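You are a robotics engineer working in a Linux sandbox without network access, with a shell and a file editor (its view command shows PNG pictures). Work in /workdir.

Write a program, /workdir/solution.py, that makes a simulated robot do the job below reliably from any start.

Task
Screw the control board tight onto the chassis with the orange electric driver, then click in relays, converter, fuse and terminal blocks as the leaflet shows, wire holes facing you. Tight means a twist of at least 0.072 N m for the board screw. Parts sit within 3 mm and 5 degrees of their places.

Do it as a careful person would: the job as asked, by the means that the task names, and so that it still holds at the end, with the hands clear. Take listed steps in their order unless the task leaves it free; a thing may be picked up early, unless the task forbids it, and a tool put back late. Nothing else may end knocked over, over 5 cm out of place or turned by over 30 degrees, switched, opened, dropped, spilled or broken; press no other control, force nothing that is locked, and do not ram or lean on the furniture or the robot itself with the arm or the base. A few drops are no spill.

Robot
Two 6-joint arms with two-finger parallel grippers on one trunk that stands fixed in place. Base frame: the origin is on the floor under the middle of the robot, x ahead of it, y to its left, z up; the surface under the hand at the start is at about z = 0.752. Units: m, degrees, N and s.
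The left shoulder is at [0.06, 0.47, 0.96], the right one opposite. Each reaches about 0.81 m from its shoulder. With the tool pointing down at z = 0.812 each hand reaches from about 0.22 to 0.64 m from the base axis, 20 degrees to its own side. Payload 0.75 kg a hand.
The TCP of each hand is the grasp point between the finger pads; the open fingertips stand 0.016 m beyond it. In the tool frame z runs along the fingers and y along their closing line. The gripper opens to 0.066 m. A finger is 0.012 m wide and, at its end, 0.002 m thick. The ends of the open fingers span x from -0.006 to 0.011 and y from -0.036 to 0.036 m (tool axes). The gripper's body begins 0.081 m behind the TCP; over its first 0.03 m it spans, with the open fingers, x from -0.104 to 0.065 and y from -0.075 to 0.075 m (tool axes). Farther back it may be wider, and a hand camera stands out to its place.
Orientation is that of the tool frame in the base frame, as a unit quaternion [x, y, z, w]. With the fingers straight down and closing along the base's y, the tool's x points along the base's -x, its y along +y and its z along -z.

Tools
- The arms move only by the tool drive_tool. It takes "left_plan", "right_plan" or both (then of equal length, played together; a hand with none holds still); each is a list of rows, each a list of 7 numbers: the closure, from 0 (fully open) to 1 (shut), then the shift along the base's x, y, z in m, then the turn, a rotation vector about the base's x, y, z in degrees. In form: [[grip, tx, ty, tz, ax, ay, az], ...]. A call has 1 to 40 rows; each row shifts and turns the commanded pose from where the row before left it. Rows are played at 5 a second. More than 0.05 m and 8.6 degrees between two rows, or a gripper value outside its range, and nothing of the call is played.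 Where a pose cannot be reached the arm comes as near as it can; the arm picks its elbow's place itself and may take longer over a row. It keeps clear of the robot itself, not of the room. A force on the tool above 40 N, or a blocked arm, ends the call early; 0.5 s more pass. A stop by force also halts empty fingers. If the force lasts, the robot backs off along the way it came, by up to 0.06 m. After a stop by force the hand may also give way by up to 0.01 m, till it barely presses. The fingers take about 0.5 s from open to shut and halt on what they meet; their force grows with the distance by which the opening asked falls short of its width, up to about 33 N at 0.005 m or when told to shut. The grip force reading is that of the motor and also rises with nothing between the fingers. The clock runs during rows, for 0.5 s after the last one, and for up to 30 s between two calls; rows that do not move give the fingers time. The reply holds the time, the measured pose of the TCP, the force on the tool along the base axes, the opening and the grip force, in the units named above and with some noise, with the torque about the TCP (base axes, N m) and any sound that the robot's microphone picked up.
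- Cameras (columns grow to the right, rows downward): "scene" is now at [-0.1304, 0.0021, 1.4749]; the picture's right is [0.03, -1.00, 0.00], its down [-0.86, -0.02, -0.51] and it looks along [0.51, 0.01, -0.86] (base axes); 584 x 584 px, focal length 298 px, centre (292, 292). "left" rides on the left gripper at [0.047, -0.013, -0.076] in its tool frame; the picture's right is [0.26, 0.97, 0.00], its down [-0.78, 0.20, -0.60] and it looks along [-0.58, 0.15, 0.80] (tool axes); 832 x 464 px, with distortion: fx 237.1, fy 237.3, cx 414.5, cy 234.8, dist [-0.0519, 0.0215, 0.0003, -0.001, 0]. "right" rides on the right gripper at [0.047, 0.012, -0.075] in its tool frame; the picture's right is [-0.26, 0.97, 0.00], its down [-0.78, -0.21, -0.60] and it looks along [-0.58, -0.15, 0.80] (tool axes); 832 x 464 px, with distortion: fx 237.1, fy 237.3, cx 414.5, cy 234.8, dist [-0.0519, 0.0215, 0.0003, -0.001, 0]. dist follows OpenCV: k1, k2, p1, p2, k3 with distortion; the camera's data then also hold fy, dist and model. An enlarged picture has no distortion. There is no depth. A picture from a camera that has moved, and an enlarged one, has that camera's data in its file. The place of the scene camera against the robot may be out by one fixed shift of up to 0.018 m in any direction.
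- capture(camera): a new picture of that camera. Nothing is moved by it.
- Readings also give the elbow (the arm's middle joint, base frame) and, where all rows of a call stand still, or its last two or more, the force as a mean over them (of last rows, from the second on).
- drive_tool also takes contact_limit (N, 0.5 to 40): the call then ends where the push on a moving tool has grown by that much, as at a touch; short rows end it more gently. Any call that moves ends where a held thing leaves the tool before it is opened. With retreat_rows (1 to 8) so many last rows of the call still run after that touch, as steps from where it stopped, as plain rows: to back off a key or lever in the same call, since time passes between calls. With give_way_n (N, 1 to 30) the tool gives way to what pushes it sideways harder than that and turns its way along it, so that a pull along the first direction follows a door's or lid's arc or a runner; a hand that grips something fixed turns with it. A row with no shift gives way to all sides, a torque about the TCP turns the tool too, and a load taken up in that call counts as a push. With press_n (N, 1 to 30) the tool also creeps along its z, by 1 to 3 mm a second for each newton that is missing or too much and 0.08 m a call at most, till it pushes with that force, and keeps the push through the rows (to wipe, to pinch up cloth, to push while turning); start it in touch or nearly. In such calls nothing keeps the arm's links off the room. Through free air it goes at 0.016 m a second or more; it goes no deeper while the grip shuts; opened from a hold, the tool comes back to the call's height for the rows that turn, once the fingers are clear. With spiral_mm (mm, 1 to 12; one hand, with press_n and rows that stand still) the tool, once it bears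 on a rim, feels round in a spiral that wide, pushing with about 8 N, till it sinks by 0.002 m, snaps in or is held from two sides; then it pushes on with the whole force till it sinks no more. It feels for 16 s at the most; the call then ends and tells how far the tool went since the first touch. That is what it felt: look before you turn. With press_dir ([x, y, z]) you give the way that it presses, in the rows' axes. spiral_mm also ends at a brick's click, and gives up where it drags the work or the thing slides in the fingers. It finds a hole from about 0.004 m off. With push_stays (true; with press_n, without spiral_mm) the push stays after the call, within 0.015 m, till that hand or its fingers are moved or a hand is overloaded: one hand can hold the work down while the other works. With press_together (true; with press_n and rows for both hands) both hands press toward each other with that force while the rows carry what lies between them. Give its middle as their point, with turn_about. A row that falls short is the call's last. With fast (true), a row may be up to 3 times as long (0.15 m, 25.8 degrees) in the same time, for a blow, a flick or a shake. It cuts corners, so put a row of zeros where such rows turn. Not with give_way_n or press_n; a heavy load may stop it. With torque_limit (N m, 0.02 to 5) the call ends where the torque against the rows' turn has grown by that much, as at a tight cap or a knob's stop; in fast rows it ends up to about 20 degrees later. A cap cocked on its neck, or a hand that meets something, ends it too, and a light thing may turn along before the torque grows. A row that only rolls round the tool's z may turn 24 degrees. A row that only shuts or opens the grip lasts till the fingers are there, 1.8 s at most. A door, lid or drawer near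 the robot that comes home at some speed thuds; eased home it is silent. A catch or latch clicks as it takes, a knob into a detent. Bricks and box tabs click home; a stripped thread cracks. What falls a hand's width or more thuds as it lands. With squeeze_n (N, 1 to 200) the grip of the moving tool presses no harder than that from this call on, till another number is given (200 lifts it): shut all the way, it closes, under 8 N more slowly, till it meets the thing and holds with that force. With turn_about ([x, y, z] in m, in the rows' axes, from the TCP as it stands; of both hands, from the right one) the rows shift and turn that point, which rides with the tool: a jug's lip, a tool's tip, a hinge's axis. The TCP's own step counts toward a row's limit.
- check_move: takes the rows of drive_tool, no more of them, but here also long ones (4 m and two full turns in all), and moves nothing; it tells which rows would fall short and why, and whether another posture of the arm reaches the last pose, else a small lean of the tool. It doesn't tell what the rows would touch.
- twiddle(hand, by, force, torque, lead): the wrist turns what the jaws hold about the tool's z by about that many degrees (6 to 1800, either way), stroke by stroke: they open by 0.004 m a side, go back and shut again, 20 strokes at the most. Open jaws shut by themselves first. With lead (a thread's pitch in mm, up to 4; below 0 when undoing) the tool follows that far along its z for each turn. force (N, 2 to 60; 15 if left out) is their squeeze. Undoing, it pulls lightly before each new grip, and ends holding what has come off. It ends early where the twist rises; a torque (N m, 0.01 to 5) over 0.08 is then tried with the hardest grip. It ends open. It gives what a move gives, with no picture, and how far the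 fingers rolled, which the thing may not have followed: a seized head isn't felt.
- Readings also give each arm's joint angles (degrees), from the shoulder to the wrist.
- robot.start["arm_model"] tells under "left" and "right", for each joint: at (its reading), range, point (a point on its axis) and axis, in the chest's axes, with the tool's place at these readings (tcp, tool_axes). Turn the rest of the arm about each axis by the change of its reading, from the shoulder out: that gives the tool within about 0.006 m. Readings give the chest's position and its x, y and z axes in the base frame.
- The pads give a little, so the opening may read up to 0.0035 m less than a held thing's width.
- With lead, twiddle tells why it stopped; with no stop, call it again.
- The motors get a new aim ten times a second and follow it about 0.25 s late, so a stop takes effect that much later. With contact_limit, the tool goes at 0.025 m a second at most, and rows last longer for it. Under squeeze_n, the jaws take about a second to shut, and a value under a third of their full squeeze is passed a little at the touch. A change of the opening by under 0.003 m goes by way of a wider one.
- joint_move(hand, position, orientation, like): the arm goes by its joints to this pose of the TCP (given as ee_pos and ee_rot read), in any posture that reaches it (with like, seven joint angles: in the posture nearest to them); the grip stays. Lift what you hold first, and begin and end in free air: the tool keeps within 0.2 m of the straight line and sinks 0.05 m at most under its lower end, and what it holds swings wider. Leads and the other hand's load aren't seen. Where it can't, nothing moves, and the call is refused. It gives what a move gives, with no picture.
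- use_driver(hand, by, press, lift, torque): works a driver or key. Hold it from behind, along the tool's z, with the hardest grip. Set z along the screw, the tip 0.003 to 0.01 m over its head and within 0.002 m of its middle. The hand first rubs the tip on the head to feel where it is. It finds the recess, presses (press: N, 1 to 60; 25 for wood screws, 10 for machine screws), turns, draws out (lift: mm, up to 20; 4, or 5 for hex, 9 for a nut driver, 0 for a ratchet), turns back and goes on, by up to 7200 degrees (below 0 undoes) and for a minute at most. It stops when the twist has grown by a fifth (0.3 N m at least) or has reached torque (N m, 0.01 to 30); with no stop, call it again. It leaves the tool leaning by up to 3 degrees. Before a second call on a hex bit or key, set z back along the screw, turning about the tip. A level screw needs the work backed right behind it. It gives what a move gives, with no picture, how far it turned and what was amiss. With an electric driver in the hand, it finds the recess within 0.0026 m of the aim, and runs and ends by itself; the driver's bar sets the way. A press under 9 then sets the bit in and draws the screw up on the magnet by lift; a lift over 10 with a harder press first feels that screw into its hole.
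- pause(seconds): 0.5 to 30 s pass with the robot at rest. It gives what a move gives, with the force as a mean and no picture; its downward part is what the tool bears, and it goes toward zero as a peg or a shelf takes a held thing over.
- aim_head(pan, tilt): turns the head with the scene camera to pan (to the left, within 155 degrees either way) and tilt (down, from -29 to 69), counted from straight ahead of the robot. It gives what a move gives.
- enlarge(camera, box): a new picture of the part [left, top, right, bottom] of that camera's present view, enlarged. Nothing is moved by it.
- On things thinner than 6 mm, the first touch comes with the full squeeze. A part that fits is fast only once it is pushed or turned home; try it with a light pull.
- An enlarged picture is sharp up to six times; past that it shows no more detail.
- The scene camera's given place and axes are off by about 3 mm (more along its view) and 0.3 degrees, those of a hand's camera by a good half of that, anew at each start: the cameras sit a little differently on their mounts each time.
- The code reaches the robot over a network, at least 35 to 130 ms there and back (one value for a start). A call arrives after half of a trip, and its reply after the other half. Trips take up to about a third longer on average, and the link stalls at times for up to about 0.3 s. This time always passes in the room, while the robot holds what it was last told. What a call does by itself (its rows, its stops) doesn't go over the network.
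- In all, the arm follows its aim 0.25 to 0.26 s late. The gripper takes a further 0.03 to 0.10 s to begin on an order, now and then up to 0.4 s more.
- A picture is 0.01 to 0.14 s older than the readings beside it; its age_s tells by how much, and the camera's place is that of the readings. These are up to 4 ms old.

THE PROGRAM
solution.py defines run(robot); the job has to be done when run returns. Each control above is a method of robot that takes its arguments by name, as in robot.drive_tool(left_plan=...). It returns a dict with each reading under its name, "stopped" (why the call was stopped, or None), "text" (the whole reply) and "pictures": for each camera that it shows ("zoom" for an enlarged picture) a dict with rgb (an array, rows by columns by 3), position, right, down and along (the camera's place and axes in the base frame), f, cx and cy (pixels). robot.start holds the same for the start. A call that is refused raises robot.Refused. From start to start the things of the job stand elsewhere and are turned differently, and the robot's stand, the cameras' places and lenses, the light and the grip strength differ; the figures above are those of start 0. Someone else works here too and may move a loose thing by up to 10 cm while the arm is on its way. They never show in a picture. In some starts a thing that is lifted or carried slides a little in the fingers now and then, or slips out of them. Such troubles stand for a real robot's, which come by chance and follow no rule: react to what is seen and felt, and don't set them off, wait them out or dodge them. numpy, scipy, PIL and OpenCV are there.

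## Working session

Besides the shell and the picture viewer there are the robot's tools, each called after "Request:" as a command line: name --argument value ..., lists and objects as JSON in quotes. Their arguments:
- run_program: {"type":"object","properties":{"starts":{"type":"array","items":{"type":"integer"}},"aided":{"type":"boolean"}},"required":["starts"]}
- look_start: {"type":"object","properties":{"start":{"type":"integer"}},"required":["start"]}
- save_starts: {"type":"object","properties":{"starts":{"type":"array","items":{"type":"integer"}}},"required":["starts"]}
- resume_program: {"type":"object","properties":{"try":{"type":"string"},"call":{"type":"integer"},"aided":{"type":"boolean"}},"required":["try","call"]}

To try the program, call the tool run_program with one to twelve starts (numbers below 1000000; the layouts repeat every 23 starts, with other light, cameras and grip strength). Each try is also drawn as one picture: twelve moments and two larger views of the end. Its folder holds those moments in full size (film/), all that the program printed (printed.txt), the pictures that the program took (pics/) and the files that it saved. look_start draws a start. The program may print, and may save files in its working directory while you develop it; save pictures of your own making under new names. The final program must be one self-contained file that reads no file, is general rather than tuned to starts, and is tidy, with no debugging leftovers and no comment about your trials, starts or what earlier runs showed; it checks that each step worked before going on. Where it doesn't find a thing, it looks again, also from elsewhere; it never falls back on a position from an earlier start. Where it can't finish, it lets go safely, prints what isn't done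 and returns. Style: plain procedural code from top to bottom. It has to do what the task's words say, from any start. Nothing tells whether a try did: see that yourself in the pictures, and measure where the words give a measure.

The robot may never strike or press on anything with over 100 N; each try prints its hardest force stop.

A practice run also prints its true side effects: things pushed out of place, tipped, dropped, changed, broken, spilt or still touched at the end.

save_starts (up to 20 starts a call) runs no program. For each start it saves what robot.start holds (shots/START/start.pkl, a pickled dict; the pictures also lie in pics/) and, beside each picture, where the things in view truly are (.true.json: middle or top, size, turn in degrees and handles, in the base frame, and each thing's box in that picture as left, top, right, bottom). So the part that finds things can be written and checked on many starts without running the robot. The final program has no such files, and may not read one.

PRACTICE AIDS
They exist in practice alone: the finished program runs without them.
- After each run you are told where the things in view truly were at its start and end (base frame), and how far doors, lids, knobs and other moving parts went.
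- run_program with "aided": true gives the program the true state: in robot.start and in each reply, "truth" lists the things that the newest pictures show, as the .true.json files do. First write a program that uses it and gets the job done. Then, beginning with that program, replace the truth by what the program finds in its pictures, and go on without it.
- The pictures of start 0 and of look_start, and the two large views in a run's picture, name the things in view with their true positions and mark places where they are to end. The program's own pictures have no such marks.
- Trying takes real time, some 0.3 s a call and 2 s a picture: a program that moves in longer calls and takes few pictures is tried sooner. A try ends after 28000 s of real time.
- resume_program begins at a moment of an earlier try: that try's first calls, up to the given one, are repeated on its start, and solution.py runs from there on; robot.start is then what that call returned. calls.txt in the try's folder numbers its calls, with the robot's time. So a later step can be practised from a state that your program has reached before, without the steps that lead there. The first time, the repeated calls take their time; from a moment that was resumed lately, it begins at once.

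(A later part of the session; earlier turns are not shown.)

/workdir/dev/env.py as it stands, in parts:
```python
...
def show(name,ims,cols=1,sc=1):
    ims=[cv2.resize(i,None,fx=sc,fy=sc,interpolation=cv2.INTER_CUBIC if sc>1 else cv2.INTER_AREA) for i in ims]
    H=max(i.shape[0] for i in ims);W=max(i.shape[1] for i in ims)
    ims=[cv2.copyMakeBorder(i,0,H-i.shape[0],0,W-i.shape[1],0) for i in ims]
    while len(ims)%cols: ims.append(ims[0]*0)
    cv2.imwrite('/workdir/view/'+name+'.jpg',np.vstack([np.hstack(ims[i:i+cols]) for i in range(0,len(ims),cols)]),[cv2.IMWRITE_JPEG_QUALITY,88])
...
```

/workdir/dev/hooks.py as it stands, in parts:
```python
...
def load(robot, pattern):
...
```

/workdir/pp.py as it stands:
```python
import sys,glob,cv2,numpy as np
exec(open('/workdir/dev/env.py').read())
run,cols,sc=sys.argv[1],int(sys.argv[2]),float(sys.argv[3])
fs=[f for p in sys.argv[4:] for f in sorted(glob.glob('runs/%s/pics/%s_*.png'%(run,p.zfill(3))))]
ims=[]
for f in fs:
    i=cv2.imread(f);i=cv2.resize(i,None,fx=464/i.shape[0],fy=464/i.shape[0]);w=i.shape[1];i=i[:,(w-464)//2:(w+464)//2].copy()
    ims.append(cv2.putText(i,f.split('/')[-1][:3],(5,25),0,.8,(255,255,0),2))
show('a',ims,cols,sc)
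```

```bash
cd /workdir && cat src/g_find.py
```

```text
# ------------------------------------------------------------------ finding things

def new_thing(kind, frame=None, model=None):
    return {"kind": kind, "frame": frame, "model": model or MODELS[kind], "seat": None, "home": None, "tight": False,
            "marks": np.zeros(2), "tried": [], "shaken": False, "faint": False}


def things_of(job, kind):
    return [thing for thing in job["things"] if thing["kind"] == kind]


def middle_of(thing):
    return carry(thing["frame"], thing["model"]["middle"])


def lose(job, thing, point):
    """Note that a thing has gone astray near this point."""
    thing.update(frame=None, seat=None, shaken=True)
    job["lost at"][thing["kind"]] = point


def forget(job, thing):
    """Give up a thing's place; one that has been given up twice is passed over in later pictures."""
    job["misses"].append((thing["kind"], middle_of(thing)))
    thing["frame"] = None


def bench_tiles(view):
    """Rows of boxes that cover the bench in the scene camera's view."""
    whole = len(view["free"])
    pixels = np.clip(project(view, [[0.2, 0.72, MAT], [0.2, -0.72, MAT], [0.95, 0, MAT + 0.28]]), 0, whole)
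    side = round(whole * view["f"] / 1400)
    counts = np.minimum(np.ceil(np.ptp(pixels, axis=0) / side), whole // side).astype(int)
    left, top = np.clip((pixels.min(0) + pixels.max(0) - counts * side) // 2, 0, whole - counts * side).astype(int)
    return [[[x, y, x + side, y + side] for x in range(left, left + counts[0] * side, side)]
            for y in range(top, top + counts[1] * side, side)]


def bench_picture(job):
    """The whole bench, put together from enlarged pictures that are evened out by a wide one."""
    wide = job["robot"].capture(camera="scene")["pictures"]["scene"]["rgb"]
    shots = [[job["robot"].enlarge(camera="scene", box=box)["pictures"]["zoom"] for box in row] for row in job["tiles"]]
    rgb = np.vstack([np.hstack([shot["rgb"] * np.float32(wide[y0:y1, x0:x1].mean((0, 1)) / shot["rgb"].mean((0, 1)))
                                for shot, (x0, y0, x1, y1) in zip(*row)]) for row in zip(shots, job["tiles"])])
    if job["gains"] is None:
        job["gains"] = mat_gains(rgb)
    return as_picture(dict(shots[0][0], rgb=rgb), job["scene"]["frame"], job["gains"])


def cut_out(picture, points, most):
    """The part of a picture round the points, reduced to so many pixels a side at most."""
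    whole = np.array(picture["free"].shape[::-1])
    pixels = project(picture, points)
    low = np.clip(pixels.min(0) - 16, 0, whole - 32).astype(int)
    high = np.clip(pixels.max(0) + 16, low + 32, whole).astype(int)
    step = int((high - low).max() // most) + 1
    size = np.maximum((high - low) // step, 1)
    part = slice(low[1], low[1] + size[1] * step), slice(low[0], low[0] + size[0] * step)
    return {"frame": picture["frame"], "f": picture["f"] / step, "centre": (picture["centre"] + 0.5 - low) / step - 0.5,
            **{key: cv2.resize(picture[key][part], size, interpolation=cv2.INTER_AREA) for key in ("rgb", "free")}}


def looks(tones, colour):
    """Where no other colour fits much better than this one."""
    best = np.min([colour_distance(tones, other) for other in COLOURS if other != "metal"], 0)
    return colour_distance(tones, colour) < np.minimum(1.3 * best + 0.05, 0.6)


def bench_grid(step, height):
    x, y = np.meshgrid(np.arange(0.2, 1.0, step), np.arange(-0.74, 0.74, step), indexing="ij")
    return np.stack([x, y, np.full_like(x, height)], -1)


def on_map(cells, points):
    """What a map of the bench, in cells of 4 mm, holds at these points."""
    return sample(cells, (np.asarray(points)[..., 1::-1] - [-0.74, 0.2]) / (4 * MM))


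def unexplained(job, picture, but, on_work):
    """Where the picture shows none of the known things but trays; or, with on_work, where it shows their plates."""
    taken, work = np.zeros((2, *picture["free"].shape), np.uint8)
    for thing in standing(job, but):
        boxes = solids_of([thing])
        if thing["kind"] in ("chassis", "board", "board rest", "screw plate"):
            paint(work, picture, np.vstack([corners(box) for box in boxes]), 1)
            boxes = boxes[1:]
        for box in [] if thing["kind"] == "bench" or "tray" in thing["kind"] else boxes:
            paint(taken, picture, around(corners(box), 2.5 * MM), 1)
    return picture["free"] * ((work == on_work) & (taken == 0))


def patches(rgb, colour, size):
    """Where a picture has this colour. Bare metal of this size (pixels) is told by being brighter than what is round
    it or, seen from close by, paler."""
    if colour != "metal":
        return looks(tone(rgb), colour)
    backdrop = cv2.medianBlur(np.clip(rgb, 0, 255).astype(np.uint8), min(int(size * 0.7), 60) * 2 + 3)
    tint, tint_round = (norm(tone(each)[..., 1:]) for each in (rgb, backdrop))
    paler = (tint < 0.7 * tint_round - 0.04) & (size > 36)
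    return ((rgb[..., 0] > 1.15 * backdrop[..., 0] + 9) | paler) & (tint < 0.28)


def glitter(picture, size):
    """Where the picture is mottled, as on the thread and the facets of a screw of this size (pixels)."""
    shades = cv2.GaussianBlur(tone(picture["rgb"])[..., 0], (0, 0), 0.6)
    return cv2.cornerMinEigenVal(shades, int(np.clip(size / 6, 4, 14))) > 0.0025


def likely_spots(job, picture, model, but=(), on_work=False):
    """Places on the bench where the picture has a patch of the model's colour and size, the clearest first."""
    cells = 12
    grid = bench_grid(model["size"] / cells, MAT + model["rests"][0][1] * MM)
    pixels = project(picture, grid)
    patch = np.float32(patches(sample(picture["rgb"], pixels), model["colour"], cells))
    if model["colour"] == "metal":
        size = 0.8 * model["size"] * picture["f"] / (picture["frame"][2, 3] - MAT)
        patch = (patch if on_work else 0.6 * patch + 0.4) * sample(np.float32(glitter(picture, size)), pixels)
    patch *= sample(unexplained(job, picture, but, on_work), pixels) > 250
    patch *= on_map(job["bench"], on_level(picture, pixels, MAT))
    near, far = (cv2.GaussianBlur(patch, (0, 0), cells * k, borderType=cv2.BORDER_CONSTANT) for k in (0.36, 1))
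    response = near - far * model["small"]
    peaks = (response == cv2.dilate(response, np.ones((7, 7)))) & (response > 0.025)
    peaks &= grid[..., 0] < (0.85 if model["small"] else 1)
    return grid[peaks][np.argsort(-response[peaks])]


def resting_place(job, picture, spot, height):
    """Where the ray to the spot first comes to this height over the mat or something flat on it."""
    pixel, best = project(picture, spot), None
    for centre, half in solids_of(standing(job)):
        point = on_level(picture, pixel, centre[2, 3] + half[2] + height)
        flat = centre[2, 2] > 0.99 and half[:2].min() > 0.019
        if flat and np.all(np.abs(carry(inverse(centre), point))[:2] < half[:2] - 5 * MM):
            best = point if best is None or point[2] > best[2] else best
    return spot if best is None else best


def filling(picture, model, frame, blockers):
    """How much more of a small thing's outline is filled with its colour, or glitters, than of a band round it."""
    size = model["size"] * picture["f"] / carry(inverse(picture["frame"]), frame[:3, 3])[2]
    if "signs" not in picture:
        coloured = patches(picture["rgb"], model["colour"], size)
        mottled = glitter(picture, size) if model["colour"] == "metal" else coloured
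        picture["signs"] = np.dstack([mottled * (0.5 + 0.5 * coloured), mottled & coloured])
    inside, band = np.zeros((2, *picture["free"].shape), np.uint8)
    for box in placed(model["solids"], frame):
        paint(inside, picture, corners(box), 1)
        paint(band, picture, corners((box[0], box[1] + 5 * MM)), 1)
    for box in placed(model["solids"], frame):
        paint(band, picture, corners((box[0], box[1] + 1.5 * MM)), 0)
    shares = []
    for mask in (inside, band):
        rows, columns = np.nonzero(mask & picture["free"])
        some = np.c_[columns, rows][::len(rows) // 300 + 1]
        eye = picture["frame"][:3, 3]
        some = some[~hidden(eye, eye + rays(picture, some) * (norm(frame[:3, 3] - eye) - model["size"]), blockers)]
        shares.append(picture["signs"][some[:, 1], some[:, 0]].sum(0) / max(len(some), 1))
    return np.max(shares[0] - 2 * shares[1])


def rough_frames(job, picture, model, spot, blockers):
    """The few ways of lying near the spot that suit the picture best."""
    size = model["size"]
    blur = np.clip(round(size / 14 * picture["f"] / carry(inverse(picture["frame"]), spot)[2], 1), 1.2, 4.5)
    steps = sorted(range(-6, 7), key=abs)
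    offsets = np.array([pose((x * size / 14, y * size / 14, 0)) for x in steps for y in steps])
    starts = []
    for rotation, height, period in model["rests"]:
        level = on_level(picture, project(picture, spot), MAT + height * MM)
        middle = resting_place(job, picture, spot, height * MM) if model["small"] else level
        ranked = []
        for yaw in range(0, period, 12):
            frames = offsets @ upright(middle, wrap(yaw, period)) @ pose(rotation=rotation) @ pose(-model["middle"])
            scores = rank_frames(picture, model, frames, blur, blockers)
            ranked.append((scores.max(), frames[scores.argmax()]))
        starts += sorted(ranked, key=lambda entry: -entry[0])[:period // 90 + 2]
    least = max(0.1, 0.6 * max(score for score, _ in starts))
    return [fit([picture], model, frame, spread((size * 100, size * 100, 0.05), (0.3, 0.3, 10)),
                (round(2 * blur) + 1, 4, 3), blockers, carry(frame, model["middle"]))["frame"]
            for score, frame in starts if score > least]


def close_views(pictures, model, spot):
    return [cut_out(picture, around(spot, model["radius"] + model["size"] / 2), 260 if model["small"] else 900)
            for picture in pictures]


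def judge(views, model, frame, blockers):
    """Fit the model to the first view. Its merit tells how well all the views bear it out: about 1 or more if the
    thing is there."""
    small, raised_up = model["small"], model["colour"] in ("steel", "board", "orange") and not model["small"]
    sigma = spread(5, (1.5, 1.5, 8)) if raised_up else spread((2, 2, 0.05), (0.2, 0.2, 8))
    fits = []
    for view in views:
        start = fits[0]["frame"] if fits else frame
        found = fit([view], model, start, sigma, (6, 4, 3) if small and not fits else (10, 7, 5, 4, 3), blockers,
                    carry(start, model["middle"]))
        extra = filling(view, model, found["frame"], blockers) if small else 0.35
        extra += 0.1 * (model["colour"] == "metal") + 0.12 * (small and lean_of(start) < 45)
        fits.append(dict(found, merit=found["hits"] / (found["shown"] + 6) + extra))
    weights = [min(each["shown"], 20) + 1 for each in fits]
    return dict(fits[0], merit=np.average([each["merit"] for each in fits], weights=weights))


def match_near(job, pictures, model, spot, blockers):
    """The best fit of the model near the spot in the first picture, however it lies; the others are witnesses."""
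    rough = cut_out(pictures[0], around(spot, model["radius"] + model["size"] / 2), 110 if model["small"] else 260)
    if model["colour"] == "tray":
        rough["free"] = unexplained(job, rough, (), False)
    views = close_views(pictures, model, spot)
    fits = [judge(views, model, frame, blockers) for frame in rough_frames(job, rough, model, spot, blockers)]
    return max(fits, key=lambda found: found["merit"], default={"merit": 0})


def match_leaning(pictures, model, guess, blockers):
    """The best fit, near this frame, of a part that leans on something or is perched on it. Of the four frames that
    give the same box, it has the one nearest to the guess."""
    spot = carry(guess, model["middle"])
    views = close_views(pictures, model, spot)
    rough = cut_out(views[0], around(spot, model["radius"] + model["size"] / 2), 110)
    offsets = np.array([pose(step) for step in np.random.default_rng(0).normal(size=(150, 3)) * 5 * MM])
    turns = np.random.default_rng(0).normal(size=(2000, 4))
    ranked, fits = [], []
    for rotation in Rotation.from_quat(turns[np.abs(turns).argmax(1) == 3]).as_matrix():
        frames = offsets @ guess @ pose(model["middle"], rotation) @ pose(-model["middle"])
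        scores = rank_frames(rough, model, frames, 3, blockers)
        ranked.append((scores.max(), frames[scores.argmax()]))
    for _, frame in sorted(ranked, key=lambda entry: -entry[0])[:14]:
        for view in (rough, views[0]):
            frame = fit([view], model, frame, spread(5, 12), (7, 5, 4, 3), blockers, spot)["frame"]
        fits.append(fit(views, model, frame, spread(5, 12), (10, 7, 5, 4, 3), blockers, spot))
    return judge(views, model, max(fits, key=lambda found: found["score"])["frame"], blockers)


def along_sight(pictures, model, frame):
    """The frame, moved along the second picture's line of sight to where the first shows most of the model's colour."""
    spot = carry(frame, model["middle"])
    shifts = np.outer(np.arange(-0.021, 0.052, 0.003), unit(pictures[1]["frame"][:3, 3] - spot))
    cloud = spot + np.random.default_rng(0).normal(size=(200, 3)) * model["size"] / 4
    coloured = looks(tone(sample(pictures[0]["rgb"], project(pictures[0], cloud + shifts[:, None]))), model["colour"])
    return shifted(frame, shifts[coloured.sum(1).argmax()])


def find_shank(pictures, found, blockers):
    """A lying screw's head fits either way round. If the thread glitters on another side of it, fit the screw there."""
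    model, head = MODELS["screw"], carry(found["frame"], Z * 0.018)
    views = close_views(pictures, model, head)
    frames = [nudged(found["frame"], np.r_[0 * Z, Z * angle], head) for angle in np.radians(range(0, 360, 6))]
    frame = max(frames, key=lambda frame: filling(views[0], model, frame, []))
    if frame[:3, 2] @ found["frame"][:3, 2] > 0.7:
        return found
    start = search(views[:1], model, frame, spread((2, 2, 0.05), (0.2, 0.2, 6)), blockers, head)
    swung = judge(views, model, start["frame"], blockers)
    note("shank", found["merit"], swung["merit"], swung["hits"])  # DEV
    return dict(swung, merit=found["merit"]) if swung["hits"] > 12 else found


def read_print(picture, kind, face):
    """How clearly the print on a part's top, which lies at this frame, reads from the front (1) or from behind (-1)."""
    text, width, shade = PRINTS[kind]
    ink = cv2.putText(np.zeros((120, 400), np.uint8), text, (20, 90), cv2.FONT_HERSHEY_SIMPLEX, 2.5, 255, 9)
    left, top, wide, high = cv2.boundingRect(ink)
    ink = cv2.resize(ink[top:top + high, left:left + wide], (round(4 * width), 23), interpolation=cv2.INTER_AREA)
    ink = cv2.GaussianBlur(np.pad(np.float32(ink) * shade, 2), (0, 0), 1)
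    reach = 0.425 * PARTS[kind][1][1]
    points = [[mm(x, y, 0) for y in np.arange(reach, -reach, -0.25)] for x in np.arange(6, -6, -0.25)]
    shades = tone(sample(picture["rgb"], project(picture, carry(face, points))))[..., 0]
    front, behind = (cv2.matchTemplate(shades, each, cv2.TM_CCOEFF_NORMED).max() for each in (ink, ink[::-1, ::-1]))
    note("print", kind, front, behind)  # DEV
    return np.clip((front - behind) / 0.15, -1, 1) if max(front, behind) > 0.55 else 0.0


def read_marks(job, picture, thing):
    """Tell a part's top by its print or screws, and its front by that print or by its wire holes; turn its frame to
    suit. thing["marks"] sums up how clearly the front and the top have been seen."""
    (centre, half), = solids_of([thing])
    eye, blockers = picture["frame"][:3, 3], blockers_for(job, [thing])
    grid = np.stack(np.meshgrid(*[np.linspace(-0.7, 0.7, 15)] * 2), -1).reshape(-1, 2)
    for i, (axis, marked) in enumerate(((0, -1), (2, 1))):
        side = np.sign((eye - centre[:3, 3]) @ centre[:3, axis])
        points = carry(centre, np.insert(grid, axis, side, 1) * half)
        facing = unit(eye - points.mean(0)) @ centre[:3, axis] * side
        pixels = project(picture, points)
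        shown = (sample(picture["free"], pixels) > 250) & ~hidden(eye, points, blockers)
        if facing > 0.25 and shown.mean() > 0.7 and (axis == 2 or thing["kind"] not in PRINTS):
            shades = tone(sample(picture["rgb"], pixels[shown]))[:, 0]
            plane = np.c_[grid[shown], np.ones(shown.sum())]
            busy = np.ptp(np.percentile(shades - plane @ np.linalg.lstsq(plane, shades, rcond=None)[0], [4, 96]))
            note("marks", thing["kind"], axis, side, facing, busy)  # DEV
            thing["marks"][i] += side * marked * np.clip((busy - 0.3) / 0.15, -1, 1) * min(2 * facing, 1)
            if thing["kind"] in PRINTS:
                reading = read_print(picture, thing["kind"], centre @ pose(Z * half[2] * side, turn(X, 90 - 90 * side)))
                thing["marks"] += reading, side * abs(reading)
    for mark, axis in zip(thing["marks"], (Z, X)):
        if mark < 0:
            thing["frame"] = nudged(thing["frame"], np.r_[0 * Z, thing["frame"][:3, :3] @ axis * np.pi], centre[:3, 3])
    thing["marks"] = np.abs(thing["marks"])


def find_kind(job, picture, kind, most, near=None):
    """Fits of up to so many things of this kind that the picture shows and that aren't known yet: on the mat and the
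    trays or, near a given point, on the work itself."""
    model, blockers, fits, chosen = MODELS[kind], blockers_for(job), [], []
    misses = [point for other, point in job["misses"] if other == kind]
    known = [point for point in misses if (norm(misses - point) < 0.012).sum() > 1]
    known += [middle_of(thing) for thing in standing(job) if thing["model"].get("colour") == model["colour"]]
    spots = likely_spots(job, picture, model, on_work=near is not None)
    if kind == "screw plate":
        spots = [spot for spot in spots if gap(spot[None], obstacles_for(job, but=things_of(job, "bench"))) > 0.008]
    for spot in [spot for spot in spots if near is None or norm((spot - near)[:2]) < 0.16][:5 + 13 * model["small"]]:
        found = match_near(job, [picture], model, spot, blockers)
        note("  try", kind, spot, found.get("hits"), found.get("share"), found["merit"])  # DEV
        if found["merit"] > (0.85 if near is None else 1.05) and found["hits"] > (7 if near is None else 11):
            fits.append(found)
        chosen, taken = [], list(known)
        for found in sorted(fits, key=lambda each: -each["merit"]):
            middle = carry(found["frame"], model["middle"])
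            alone = all(norm(middle - point) > 0.55 * model["size"] for point in taken)
            if len(chosen) < most and alone and on_map(job["bench"], middle):
                chosen.append(found)
                taken.append(middle)
        if len(chosen) == most and chosen[-1]["merit"] > 1.2 and near is None:
            break
    for found in chosen:  # DEV
        note("found", kind, carry(found["frame"], model["middle"]) * 1000, yaw_of(found["frame"]), lean_of(found["frame"]), found["hits"], found["share"], found["merit"])  # DEV
    return chosen


def find_in_sockets(job, picture, kind):
    """Fits of parts of this kind that stand in those of their sockets that should be empty."""
    model, blockers, fits = MODELS[kind], blockers_for(job), []
    known = [middle_of(thing) for thing in standing(job) if thing["kind"] == kind]
    for frame in [on_board(job, x, y, SOCKET_FLOOR + 2) for other, x, y in SOCKETS if other == kind]:
        middle = carry(frame, model["middle"])
        if all(norm(middle - point) > 0.02 for point in known):
            views = close_views([picture], model, middle)
            start = search(views, model, frame, spread((1, 1, 2.5), 2), blockers, middle)
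            fits.append(judge(views, model, start["frame"], blockers))
            note("socket", kind, fits[-1]["hits"], fits[-1]["share"], fits[-1]["merit"], twist_between(frame, fits[-1]["frame"], middle) / spread(1, 1))  # DEV
    return [found for found in fits if found["merit"] * found["share"] > 0.97]


def find_missing(job, picture, kinds=MODELS):
    """Look in the picture for each thing whose place isn't known."""
    for kind in kinds:
        missing = [thing for thing in things_of(job, kind) if thing["frame"] is None]
        fits = find_in_sockets(job, picture, kind) if missing and kind in job["lost at"] else []
        if len(fits) < len(missing):
            fits += find_kind(job, picture, kind, len(missing) - len(fits))
        if len(fits) < len(missing) and kind in job["lost at"]:
            fits += find_kind(job, picture, kind, 1, job["lost at"][kind])
        for thing, found in zip(missing, fits):
            frame = found["frame"]
            faint = thing["model"]["small"] and (found["merit"] < 1.1 or lean_of(frame) > 45)
            thing.update(frame=frame, marks=np.zeros(2), faint=faint)
            holder, rest = things_of(job, "holder")[0], things_of(job, "board rest")[0]
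            if kind in PARTS:
                read_marks(job, picture, thing)
            elif kind == "chassis":
                level_scene(job, picture, thing)
            elif kind == "board" and thing["home"] is None and rest["frame"] is None:
                rest["frame"] = upright([*frame[:2, 3], MAT], yaw_of(frame))
            elif kind == "driver" and holder["frame"] is not None and (inverse(holder["frame"]) @ frame)[1, 3] < 0:
                holder["frame"] = holder["frame"] @ upright(0 * Z, 180 * (thing["home"] is None))


def level_scene(job, picture, chassis):
    """The chassis lies level on the mat: that tells how the scene camera truly sits."""
    level = upright([*chassis["frame"][:2, 3], MAT + 12 * MM], wrap(yaw_of(chassis["frame"]), 180))
    seen = chassis["frame"] @ upright(0 * Z, 180 * round((yaw_of(level) - yaw_of(chassis["frame"])) / 180))
    picture["frame"] = job["scene"]["frame"] = level @ inverse(seen) @ picture["frame"]
    chassis["frame"] = level


def map_mat(job, picture):
    """Note where the mat is bare and how far it reaches, in cells of 4 mm."""
    tones = tone(sample(picture["rgb"], project(picture, bench_grid(4 * MM, MAT))))
    job["bare"] = np.uint8(colour_distance(tones, "mat") < 0.17)
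    labels = cv2.connectedComponents(cv2.morphologyEx(job["bare"], cv2.MORPH_OPEN, np.ones((11, 11))))[1]
    areas = np.bincount(labels[labels > 0], minlength=1)
    mat = np.uint8(areas[labels] >= 0.15 * areas.max())
    job["bench"] = cv2.fillConvexPoly(np.zeros_like(mat), cv2.convexHull(cv2.findNonZero(mat)), 1)


def take_stock(job, picture):
    """Check in a picture of the whole bench that the loose things are still in their places, and find the rest. A tray
    or stand that isn't found close to its place is taken to be merely covered."""
    map_mat(job, picture)
    doubtful = []
    for thing in standing(job):
        if thing["kind"] not in ("bench", "chassis") and not thing["seat"]:
            model, blockers = thing["model"], blockers_for(job, [thing])
            found = judge(close_views([picture], model, middle_of(thing)), model, thing["frame"], blockers)
            note("stock", thing["kind"], found["hits"], found["shown"], found["merit"])  # DEV
            if found["merit"] < 0.85 and found["shown"] > (12 if model["small"] else 60):
                doubtful.append((thing, thing["frame"]))
    for thing, _ in doubtful:
        thing["frame"] = None
    find_missing(job, picture)
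    for thing, frame in doubtful:
        if thing["kind"] not in HANDLED and (thing["frame"] is None or norm((thing["frame"] - frame)[:3, 3]) > 0.115):
            thing["frame"] = frame


def survey(job):
    for arm in job["arms"]:
        if not arm["load"]:
            park(job, arm)
    picture = bench_picture(job)
    for arm in job["arms"]:
        mask_arm(picture, arm)
    take_stock(job, picture)
    sketch_all(job, picture)  # DEV


def loose_things(job, kind):
    return [thing for thing in standing(job) if thing["kind"] == kind and not thing["seat"]]


def sure_things(job, kind):
    """The loose things of this kind, after a close look at those that were made out only faintly. Such a one that no
    hand can look at or take doesn't count."""
    for thing in loose_things(job, kind):
        try:
            if thing["faint"]:
                thing["faint"] = False
                if not inspect(job, thing) and least_cost(job, thing) >= OUT_OF_REACH:
                    forget(job, thing)
        except Trouble:
            if thing["frame"] is not None:
                raise
    return loose_things(job, kind)


def look_about(job, kind, count):
    """Look with the hands' cameras till so many loose things of this kind are known: where one was lost or else behind
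    the chassis, then all over the bench."""
    first = job["lost at"].get(kind, middle_of(things_of(job, "chassis")[0]) + X * 0.13) * [1, 1, 0] + Z * MAT
    points = [np.array([x, y * side, MAT]) for side in (-1, 1) for x, y in (
        (0.4, 0.08), (0.58, 0.08), (0.76, 0.1), (0.76, 0.35), (0.55, 0.33), (0.34, 0.3), (0.38, 0.56), (0.65, 0.58))]
    for point in [first] + sorted(points, key=lambda point: norm(point - first)):
        arm = job["arms"][int(point[1] < 0)]
        q = viewpoint(job, arm, point, 0.25, (75, 62, 50, 40)) if len(sure_things(job, kind)) < count else None
        if q is not None:
            travel(job, arm, q)
            sight(job, arm)
            find_missing(job, hand_picture(job, arm, around(point, 0.15)), [kind])


def hunt(job, kind):
    """Find a loose thing of this kind; a part that was lost over the board, at last by a close look at that place."""
    survey(job)
    look_about(job, kind, 1)
    point = np.r_[job["lost at"].get(kind, 0 * Z)[:2], on_board(job, 0, 0, SOCKET_FLOOR)[2, 3]]
    if not sure_things(job, kind) and kind in PARTS and over_board(job, point) and job["failures"] > 1:
        part = next(thing for thing in things_of(job, kind) if thing["frame"] is None)
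        part.update(frame=pose(point), marks=np.zeros(2), faint=True)
    if not sure_things(job, kind):
        for point in [point for other, point in job["misses"] if other == kind]:
            job["lost at"].setdefault(kind, point)
        job["misses"] = []
        raise Trouble("no " + kind + " is to be seen")
```

```bash
cd /workdir && cat src/z_run.py && sed -n 1,40p src/d_models.py && cat dev/env.py && grep -n "def tone" -A8 src/c_vis.py && ls runs/054_start303 runs/054_start303/pics | head -60 && ls shots | wc -l
```

```text
# ------------------------------------------------------------------ the job

def new_job(robot):
    start = robot.start
    job = {"robot": robot, "arms": [new_arm("left", 1, start), new_arm("right", -1, start)], "gains": None,
           "heard": "", "misses": [], "lost at": {}, "failures": 0}
    take_readings(job, start)
    for arm in job["arms"]:
        shot = start["pictures"][arm["name"]]
        arm["view"] = as_picture(shot, given_frame(shot))
        arm["mount"] = arm["given mount"] = inverse(chain(arm, arm["q"])[0]) @ given_frame(shot)
        arm["aim"] = arm["q"] - lag(arm, arm["q"], 0)
        arm["park"] = joints_for(arm, pointing(arm, arm["shoulder"] + [0.2, 0.14 * arm["side"], 0.13], 10))
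    lowest = min(hand_frame(arm)[2, 3] for arm in job["arms"])
    unseen = {"solids": [solid(0 * Z, (3, 3, min(lowest - 0.05, 0.98)))]}
    counts = {"screw": 4, "blue relay": 2, "yellow relay": 2}
    job["things"] = [new_thing("bench", np.eye(4), unseen)]
    job["things"] += [new_thing(kind) for kind in MODELS for _ in range(counts.get(kind, 1))]
    return job


def look_round(job):
    """Move the arms out of the way and find the things on the bench."""
    for arm in job["arms"]:
        park(job, arm)
    for pan, tilt in ((0, 50), (8, 44), (-8, 56)):
        job["robot"].aim_head(pan=pan, tilt=tilt)
        shot = job["robot"].capture(camera="scene")["pictures"]["scene"]
        job["scene"] = as_picture(shot, given_frame(shot))
        job["tiles"] = bench_tiles(job["scene"])
        bench = {"solids": [solid(0 * Z, (3, 3, MAT)), solid(0 * Z, (2 * DECK_FRONT, 1.3, DECK_TOP))]}
        job["things"] = [new_thing("bench", np.eye(4), bench)] + [new_thing(old["kind"]) for old in job["things"][1:]]
        survey(job)
        unseen = {kind for kind in ("chassis", "holder", "leaflet") if not loose_things(job, kind)}
        if not unseen:
            return
    if unseen != {"leaflet"}:
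        raise Trouble("the chassis or the driver's holder isn't to be seen")


def calibrate(job, arm):
    """Learn how the hand truly lies against its readings, by looking at the chassis from several sides."""
    point = things_of(job, "chassis")[0]["frame"][:3, 3] + Y * 0.03 * arm["side"]
    park(job, other_arm(job, arm))
    mounted, sightings = False, 0
    for slope, spin, reach in ((60, 0, 0.26), (45, 45, 0.22), (45, -45, 0.22), (75, 0, 0.2), (40, 0, 0.3),
                               (50, 25, 0.26), (50, -25, 0.26), (35, 10, 0.2)):
        q = viewpoint(job, arm, point, reach, (slope, slope - 15), (spin,)) if sightings < 4 else None
        if q is not None:
            travel(job, arm, q)
            fingers = carry(hand_frame(arm), around(Z * 0.005, 0.05))
            mounted = mounted or learn_mount(arm, [hand_picture(job, arm), hand_picture(job, arm, fingers)])
            sightings += mounted and sight(job, arm)
    if sightings < 2:
        raise Trouble("the " + arm["name"] + " hand's camera doesn't make out the chassis")


def put_away(job, arm):
    """Put what the hand holds in a safe place; a screw that can't be made out in it goes down the way it lay."""
    thing = arm["load"]
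    if thing["kind"] == "driver":
        return_driver(job)
    elif thing["kind"] == "board":
        put_down(job, arm, [thing["home"]])
    else:
        measure_load(job, arm)
        room = room_for(job, thing)
        sides = [stops for stops in stops_for(job, thing)
                 if stops and seat_for_load(room, arm, stops)[0] < OUT_OF_REACH]
        if thing["kind"] == "screw" and not arm["load seen"]:
            sides.reverse()
        put_down(job, arm, (sides + [[thing["home"]]])[0])


def lift_clear(job, arm):
    """Raise a hand that is close to the things on the bench."""
    for _ in range(3):
        goal = shifted(hand_frame(arm), Z * 0.028)
        close = clearance(arm, arm["q"], present_shape(arm), obstacles_for(job)) < 0.012
        if close and line_joints(arm, arm["q"], goal):
            glide(job, arm, goal, learn=False)


def tidy_up(job):
    """After a step has gone wrong: empty the hands and look at the bench anew."""
    for arm in job["arms"]:
        lift_clear(job, arm)
    for arm in job["arms"]:
        if arm["load"]:
            put_away(job, arm)
    if "tiles" in job:
        survey(job)


def attempt(job, name, step, *details):
    """Do a step, and again from a fresh look if it goes wrong; tells whether it is done."""
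    for failures in range(9):
        job["failures"] = failures
        try:
            if failures:
                tidy_up(job)
            step(job, *details)
            return True
        except Exception as trouble:
            print("While trying to", name + ":", trouble)
            if not isinstance(trouble, Trouble): import traceback; traceback.print_exc(file=sys.stdout)  # DEV
            save(job, "trouble")  # DEV
    return False


def set_down_here(job, arm):
    """Lower the load till it touches whatever is under it, and let go."""
    height = lowest_point(arm["load"]["model"], load_frame(arm)) - MAT
    glide(job, arm, shifted(hand_frame(arm), -Z * height), 0.02, learn=False, contact_limit=8)
    let_go(job, arm)


def stand_down(job):
    """Leave both hands empty and clear of the work."""
    for unload in (put_away, put_away, set_down_here):
        for arm in sorted(job["arms"], key=lambda arm: not arm["load"]):
            try:
                lift_clear(job, arm)
                if arm["load"]:
                    unload(job, arm)
                park(job, arm)
            except Exception as trouble:
                print("While clearing the", arm["name"], "hand:", trouble)


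def steps_of(job):
    steps = [("find the things", look_round)]
    steps += [("calibrate the " + arm["name"] + " hand", calibrate, arm) for arm in job["arms"][::-1]]
    steps += [("fetch out what is hard to reach", fetch_out), ("seat the board", seat_board)]
    steps += [(f"set a screw at {hole}", set_screw, hole) for hole in SCREW_HOLES]
    steps += [(f"tighten the screw at {hole}", tighten, hole) for hole in SCREW_HOLES[::-1]]
    steps += [("put the driver back", return_driver)]
    return steps + [(f"click in the {kind} at {x, y}", click_in, kind, x, y) for kind, x, y in SOCKETS]


def run(robot):
    job = new_job(robot)
    steps = steps_of(job)
    while steps and attempt(job, *steps[0]):
        steps.pop(0)
    stand_down(job)
    print("Not done: " + "; ".join(step[0] for step in steps) if steps else "The control unit is put together.")


# ------------------------------------------------------------------ what the things look like (sizes in mm)

# Colour under even light, and how much its brightness counts beside its hue.
COLOURS = {"mat": ((95, 130, 168), 0.2), "board": ((28, 130, 58), 0.15), "white": ((230, 228, 226), 0.7),
           "black": ((24, 24, 25), 0.5), "teal": ((72, 117, 108), 0.3), "steel": ((118, 125, 142), 0.3),
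           "yellow": ((210, 170, 32), 0.1), "green": ((62, 125, 52), 0.2), "grey": ((112, 114, 120), 0.3),
           "orange": ((190, 85, 26), 0.1), "blue": ((32, 68, 150), 0.2), "red": ((160, 28, 32), 0.1),
           "tray": ((48, 47, 50), 0.4), "pale": ((190, 190, 190), 0.25), "paper": ((212, 209, 205), 0.2),
           "metal": ((150, 150, 152), POLISHED)}
MAT = 0.74
DECK_FRONT, DECK_TOP = 0.195, 0.828     # the plate that carries the arms

# Colour, size and socket height of the parts as they sit on the board: x away from the robot, y to its left.
PARTS = {"blue relay": ("blue", (28, 21, 35), 10), "yellow relay": ("yellow", (28, 21, 35), 10),
         "converter": ("pale", (25, 40, 18), 8), "fuse": ("red", (12, 28, 26), 11),
         "green terminal block": ("green", (14, 40, 22), 9), "grey terminal block": ("grey", (14, 26, 22), 9),
         "orange terminal block": ("orange", (14, 20, 22), 9)}
# The print on the parts' tops: its letters, their width, and whether they are lighter (1) or darker (-1) than the part.
PRINTS = {"blue relay": ("12V", 13.2, 1), "yellow relay": ("24V", 13.2, -1), "converter": ("DC", 11.2, -1),
          "fuse": ("5 A", 12.5, 1)}
# The leaflet's plan, in its order.
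SOCKETS = [("blue relay", 48.3, 56.3), ("yellow relay", 48.3, 19), ("yellow relay", 48.3, -19),
           ("blue relay", 48.3, -56.3), ("converter", -1.8, 58.1), ("fuse", -1.8, -55.3),
           ("green terminal block", -57, 48), ("grey terminal block", -57, -6), ("orange terminal block", -57, -52.2)]
SOCKET_FLOOR = 2.7
SCREW_HOLES = [(63, 100), (-63, 100), (63, -100), (-63, -100)]
PINS = [(18, -100), (18, 100)]
WEIGHTS = {"board": 2.0, "driver": 2.5}
HANDLED = ("board", "driver", "screw", *PARTS)


def mm(*numbers):
    return np.array(numbers, float) * MM


def new_model(edges, solids, colour, middle, size, rests):
    """middle and size tell where the colour is; rests are the ways that it can lie: (turn, height of the middle
    over the ground, the span in degrees of its different turns round the vertical)."""
import glob,sys
sys.path.insert(0,'/workdir/dev')
for f in sorted(glob.glob('/workdir/src/[a-z]_*.py'))+['/workdir/dev/hooks.py']: exec(compile(open(f).read(),f,'exec'))
DEV['sk']=False
def bgr(p): return np.clip(p['rgb'][:,:,::-1],0,255).astype(np.uint8)
def show(name,ims,cols=1,sc=1):
    ims=[cv2.resize(i,None,fx=sc,fy=sc,interpolation=cv2.INTER_CUBIC if sc>1 else cv2.INTER_AREA) for i in ims]
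    H=max(i.shape[0] for i in ims);W=max(i.shape[1] for i in ims)
    ims=[cv2.copyMakeBorder(i,0,H-i.shape[0],0,W-i.shape[1],0) for i in ims]
    while len(ims)%cols: ims.append(ims[0]*0)
    cv2.imwrite('/workdir/view/'+name+'.jpg',np.vstack([np.hstack(ims[i:i+cols]) for i in range(0,len(ims),cols)]),[cv2.IMWRITE_JPEG_QUALITY,88])
def pk(p): return Fat(open(sorted(glob.glob('/workdir/runs/'+p))[-1],'rb')).load()
def log(run):
    f=open(sorted(glob.glob('/workdir/runs/'+run+'/log2.pkl'))[-1],'rb');L=[]
    while True:
        try: L.append(pickle.load(f))
        except EOFError: return L
def adjust(make,P,pics,frame,sig=spread(0.3,0.05),reaches=(10,8,6,5,4,3,3),free=None,prior=0.05,blockers=()):
    """fit the numbers P of a model make(**P); each picture may shift by sig"""
    ks=free or list(P);P=dict(P);F0=frame if isinstance(frame,list) else [frame]*len(pics);T=list(F0)
    for reach in reaches:
        M=make(**P);D=[]
        for k in ks:
            e=make(**dict(P,**{k:P[k]+1e-4}))['edges'];D.append((e[:,AT]-M['edges'][:,AT])/1e-4 if len(e)==len(M['edges']) else 0*M['edges'][:,AT])
        D=np.stack(D,-1);H=np.eye(len(ks))*prior;g=np.zeros(len(ks));sh=[]
        for i,pic in enumerate(pics):
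            r=fit([pic],M,T[i],sig,(reach,),blockers,prior=F0[i]);T[i]=F=r['frame'];sh.append(r['share'])
            keep,found,n,w=match_edges(pic,M,F,reach,blockers)
            if not len(keep): continue
            pts=carry(F,M['edges'][keep,AT]);loc=carry(inverse(pic['frame']),pts)
            pull=(np.c_[n,-(n*loc[:,:2]).sum(1)/loc[:,2]]*pic['f']/loc[:,2:])@pic['frame'][:3,:3].T
            A=np.c_[pull,np.cross(pts-F0[i][:3,3],pull)];B=np.einsum('ni,nik->nk',pull@F[:3,:3],D[keep]);m=((found-project(pic,pts))*n).sum(1)
            w=w/(1+(m/(reach/2.5))**2)**2
            U=np.linalg.inv(A.T@(A*w[:,None])+np.diag(sig**-2.));W=B.T@(A*w[:,None])
            H+=B.T@(B*w[:,None])-W@U@W.T;g+=B.T@(w*m)-W@U@(A.T@(w*m)-twist_between(F0[i],F)/sig**2)
        for k,d in zip(ks,np.linalg.solve(H,g)): P[k]+=d
    print({k:round(float(P[k]),2) for k in ks},np.array(sh))
    return P,T
def cast(pic,uv,point,normal):
    e=pic['frame'][:3,3];w=rays(pic,uv);return e+w*(((point-e)@normal)/(w@normal))[...,None]
import json
def fromfile(f,frame,g):
    p=json.load(open(f[:-4]+'.json'));p['rgb']=cv2.imread(f)[:,:,::-1];return as_picture(p,given_frame(p) if frame is None else frame,g)
def rectify(p,F,z,xr,yr,s=8):
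    xs=np.arange(xr[1],xr[0],-1/s);ys=np.arange(yr[1],yr[0],-1/s);A,B=np.meshgrid(xs,ys,indexing='ij')
    im=np.clip(255*(np.clip(sample(p['rgb'],project(p,carry(F,np.stack([A,B,A*0+z],-1)*MM))),0,255)/255)**.6,0,255).astype(np.uint8)[:,:,::-1].copy()
    for x in range(int(np.ceil(xr[0]/10))*10,xr[1],10): v=int((xr[1]-x)*s);im[v:v+1,::5]=(255,0,255);cv2.putText(im,str(x),(0,v),0,.4,(0,255,255))
    for y in range(int(np.ceil(yr[0]/10))*10,yr[1],10): u=int((yr[1]-y)*s);im[::5,u:u+1]=(255,0,255);cv2.putText(im,str(y),(u,10),0,.4,(0,255,255))
    return im

import functools,io,contextlib
@functools.lru_cache(None)
def tape(run):
    L={l[0]:l for l in log(run)};ns=[n for n in L if L[n][1] in('enlarge','capture')]
    fs=sorted(glob.glob('/workdir/runs/%s/pics/*.png'%run),key=lambda f:int(os.path.basename(f).split('_')[0]))
    return L,dict(zip(ns,fs[-len(ns):]))
class Tape:
    Refused=KeyError
    def __init__(s,run): s.L,s.P=tape(run)
    def __getattr__(s,name):
        def call(**k):
            DEV['n']+=1;n=DEV['n'];assert s.L[n][1]==name,(n,name,s.L[n][1]);r=dict(s.L[n][3])
            if n in s.P:
                assert k['camera']==s.L[n][2]['camera']
                p=json.load(open(s.P[n][:-4]+'.json'));p['rgb']=cv2.imread(s.P[n])[:,:,::-1];r['pictures']={'zoom':p,k['camera']:p}
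            return r
        return call
def snaps(runs,name):
    return [(f.split('/')[-2],int(f.split('/')[-1][3:7])) for f in sorted(glob.glob('/workdir/runs/%s/fn_*_%s.pkl'%(runs,name)))]
def snap(run,n,name):
    n=max(m for _,m in snaps(run,name) if m<=n)
    job,a,k=pk('%s/fn_%04d_%s.pkl'%(run,n,name));job['robot']=Tape(run);job.setdefault('lost at',{});DEV['n']=n
    for x in job['arms']: x.setdefault('first hold',x['hold'])
    return job,a,k
def replay(run,n,name):
    job,a,k=snap(run,n,name)
    try: r=globals()[name](job,*a,**k)
    except Trouble as e: r=e;print('Trouble',e)
    return job,a,r
def quiet(): return contextlib.redirect_stdout(io.StringIO())
def true_at(run,n,name,near=None):
    L=tape(run)[0]
    for m in range(n,0,-1):
        T=[t for t in (L[m][3].get('truth') or [] if m in L else []) if name in t['name'] and (near is None or norm(np.array(t['centre'])-near)<0.05)]
        if T: return T[0] if near is None else min(T,key=lambda t:norm(np.array(t['centre'])-near))

class Files:
    """a robot that hands out the given pictures of a run"""
    def __init__(s,run,ns): s.fs=[glob.glob('/workdir/runs/%s/pics/%03d_*.png'%(run,n))[0] for n in ns]
    def peek(s,i=0):
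        p=json.load(open(s.fs[i][:-4]+'.json'));p['rgb']=cv2.imread(s.fs[i])[:,:,::-1];return p
    def enlarge(s,camera,box=None):
        p=s.peek();s.fs.pop(0);return {'pictures':{'zoom':p,camera:p}}
    capture=enlarge
def pose_arm(arm,run,n):
    tool=given_frame(Files(run,[n]).peek())@inverse(arm['given mount']);arm['q']=ideal_joints(arm,tool,None)
11:def tone(rgb):
12-    """Brightness and two opponent colours, on a logarithmic scale."""
13-    mix = np.array([[1 / 3, 1 / 3, 1 / 3], [0.707, -0.707, 0], [0.408, 0.408, -0.816]], np.float32)
14-    return np.log(np.asarray(rgb, np.float32) + 14) @ mix.T
15-
16-
17-def edge_rows(points, along, inward, face_a, face_b, colour, length, crease=0):
18-    rows = np.zeros((len(points), 21))
19-    rows[:, AT], rows[:, ALONG], rows[:, INWARD] = points, along, inward
runs/054_start303:
calls.txt
film
film.png
fn_0006_survey.pkl
fn_0019_survey.pkl
fn_0037_survey.pkl
fn_0053_survey.pkl
fn_0071_survey.pkl
fn_0084_survey.pkl
fn_0102_survey.pkl
fn_0118_survey.pkl
fn_0136_survey.pkl
fn_0149_survey.pkl
fn_0167_survey.pkl
fn_0183_survey.pkl
fn_0201_survey.pkl
fn_0214_survey.pkl
fn_0232_survey.pkl
fn_0248_survey.pkl
fn_0266_survey.pkl
fn_0279_survey.pkl
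fn_0297_survey.pkl
fn_0313_survey.pkl
fn_0331_survey.pkl
fn_0344_survey.pkl
fn_0362_survey.pkl
fn_0378_survey.pkl
fn_0396_survey.pkl
fn_0409_survey.pkl
fn_0427_survey.pkl
fn_0446_sight.pkl
fn_0448_sight.pkl
fn_0449_survey.pkl
fn_0469_sight.pkl
fn_0471_sight.pkl
fn_0472_survey.pkl
fn_0492_sight.pkl
fn_0494_sight.pkl
fn_0495_survey.pkl
fn_0515_sight.pkl
fn_0517_sight.pkl
fn_0518_survey.pkl
fn_0538_sight.pkl
fn_0540_sight.pkl
fn_0541_survey.pkl
fn_0561_sight.pkl
fn_0563_sight.pkl
fn_0564_survey.pkl
fn_0584_sight.pkl
fn_0586_sight.pkl
fn_0587_survey.pkl
fn_0607_sight.pkl
fn_0609_sight.pkl
fn_0610_survey.pkl
fn_0630_sight.pkl
fn_0632_sight.pkl
job_0053_trouble.pkl
job_0118_trouble.pkl
job_0183_trouble.pkl
23
```

```bash
cd /workdir && ls runs | awk -F_ '{print $1}' | sort | uniq -c | tr '\n' ' '; echo; ls runs/054_start303/pics | head -30; ls runs/053_start289/pics | head -12; head -20 runs/053_start289/calls.txt | cut -c1-160; df -h /workdir | tail -1
python3 pp.py 054_start303 3 0.8 1 2 3 2>&1 | tail -2
```

```text
      8 030      12 031      12 032       1 033      12 034       1 035      12 036       8 037      12 038       1 039      12 040      12 041      12 042      12 043      12 044      12 045       1 046      12 047      12 048       2 049       1 050      12 051       8 052      12 053       8 054 
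000_left.json
000_left.png
000_right.json
000_right.png
000_scene.json
000_scene.png
008_scene.json
008_scene.png
009_scene.json
009_scene.png
010_zoom.json
010_zoom.png
011_zoom.json
011_zoom.png
012_zoom.json
012_zoom.png
013_zoom.json
013_zoom.png
014_zoom.json
014_zoom.png
015_zoom.json
015_zoom.png
016_zoom.json
016_zoom.png
017_zoom.json
017_zoom.png
018_zoom.json
018_zoom.png
019_zoom.json
019_zoom.png
000_left.json
000_left.png
000_right.json
000_right.png
000_scene.json
000_scene.png
007_scene.json
007_scene.png
008_scene.json
008_scene.png
009_zoom.json
009_zoom.png
1 0.8 s joint_move
2 3.4 s drive_tool
3 4.2 s joint_move
4 9.0 s drive_tool
5 10.2 s aim_head
6 10.3 s capture
7 10.4 s capture
8 10.5 s enlarge
9 10.6 s enlarge
10 10.7 s enlarge
11 10.8 s enlarge
12 10.8 s enlarge
13 10.9 s enlarge
14 11.0 s enlarge
15 11.1 s enlarge
16 11.2 s enlarge
17 11.3 s enlarge
18 22.4 s drive_tool
19 22.5 s enlarge
20 22.6 s enlarge
/dev/vda        252G   45G   37G  55% /
  File "<string>", line 8, in show
ValueError: max() iterable argument is empty
```

```bash
cd /workdir && cat > /tmp/g1.py <<'EOF'
exec(open('/workdir/dev/env.py').read())
import pickle
D={}
for r in sorted(glob.glob('runs/0[345]*')):
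    fs=sorted(glob.glob(r+'/pics/*_scene.png'),key=lambda f:int(os.path.basename(f).split('_')[0]))
    if len(fs)<3: continue
    f=fs[2]
    if int(os.path.basename(f).split('_')[0])>14: continue
    p=json.load(open(f[:-4]+'.json'));p['rgb']=cv2.imread(f)[:,:,::-1]
    D[os.path.basename(r)]=p
pickle.dump(D,open('/tmp/wides.pkl','wb'))
print(len(D))
show('a',[D[k]['rgb'][:,:,::-1] for k in ('054_start303','053_start289','053_start290','054_start304')],2,1)
EOF
python3 /tmp/g1.py
```

```text
216
```

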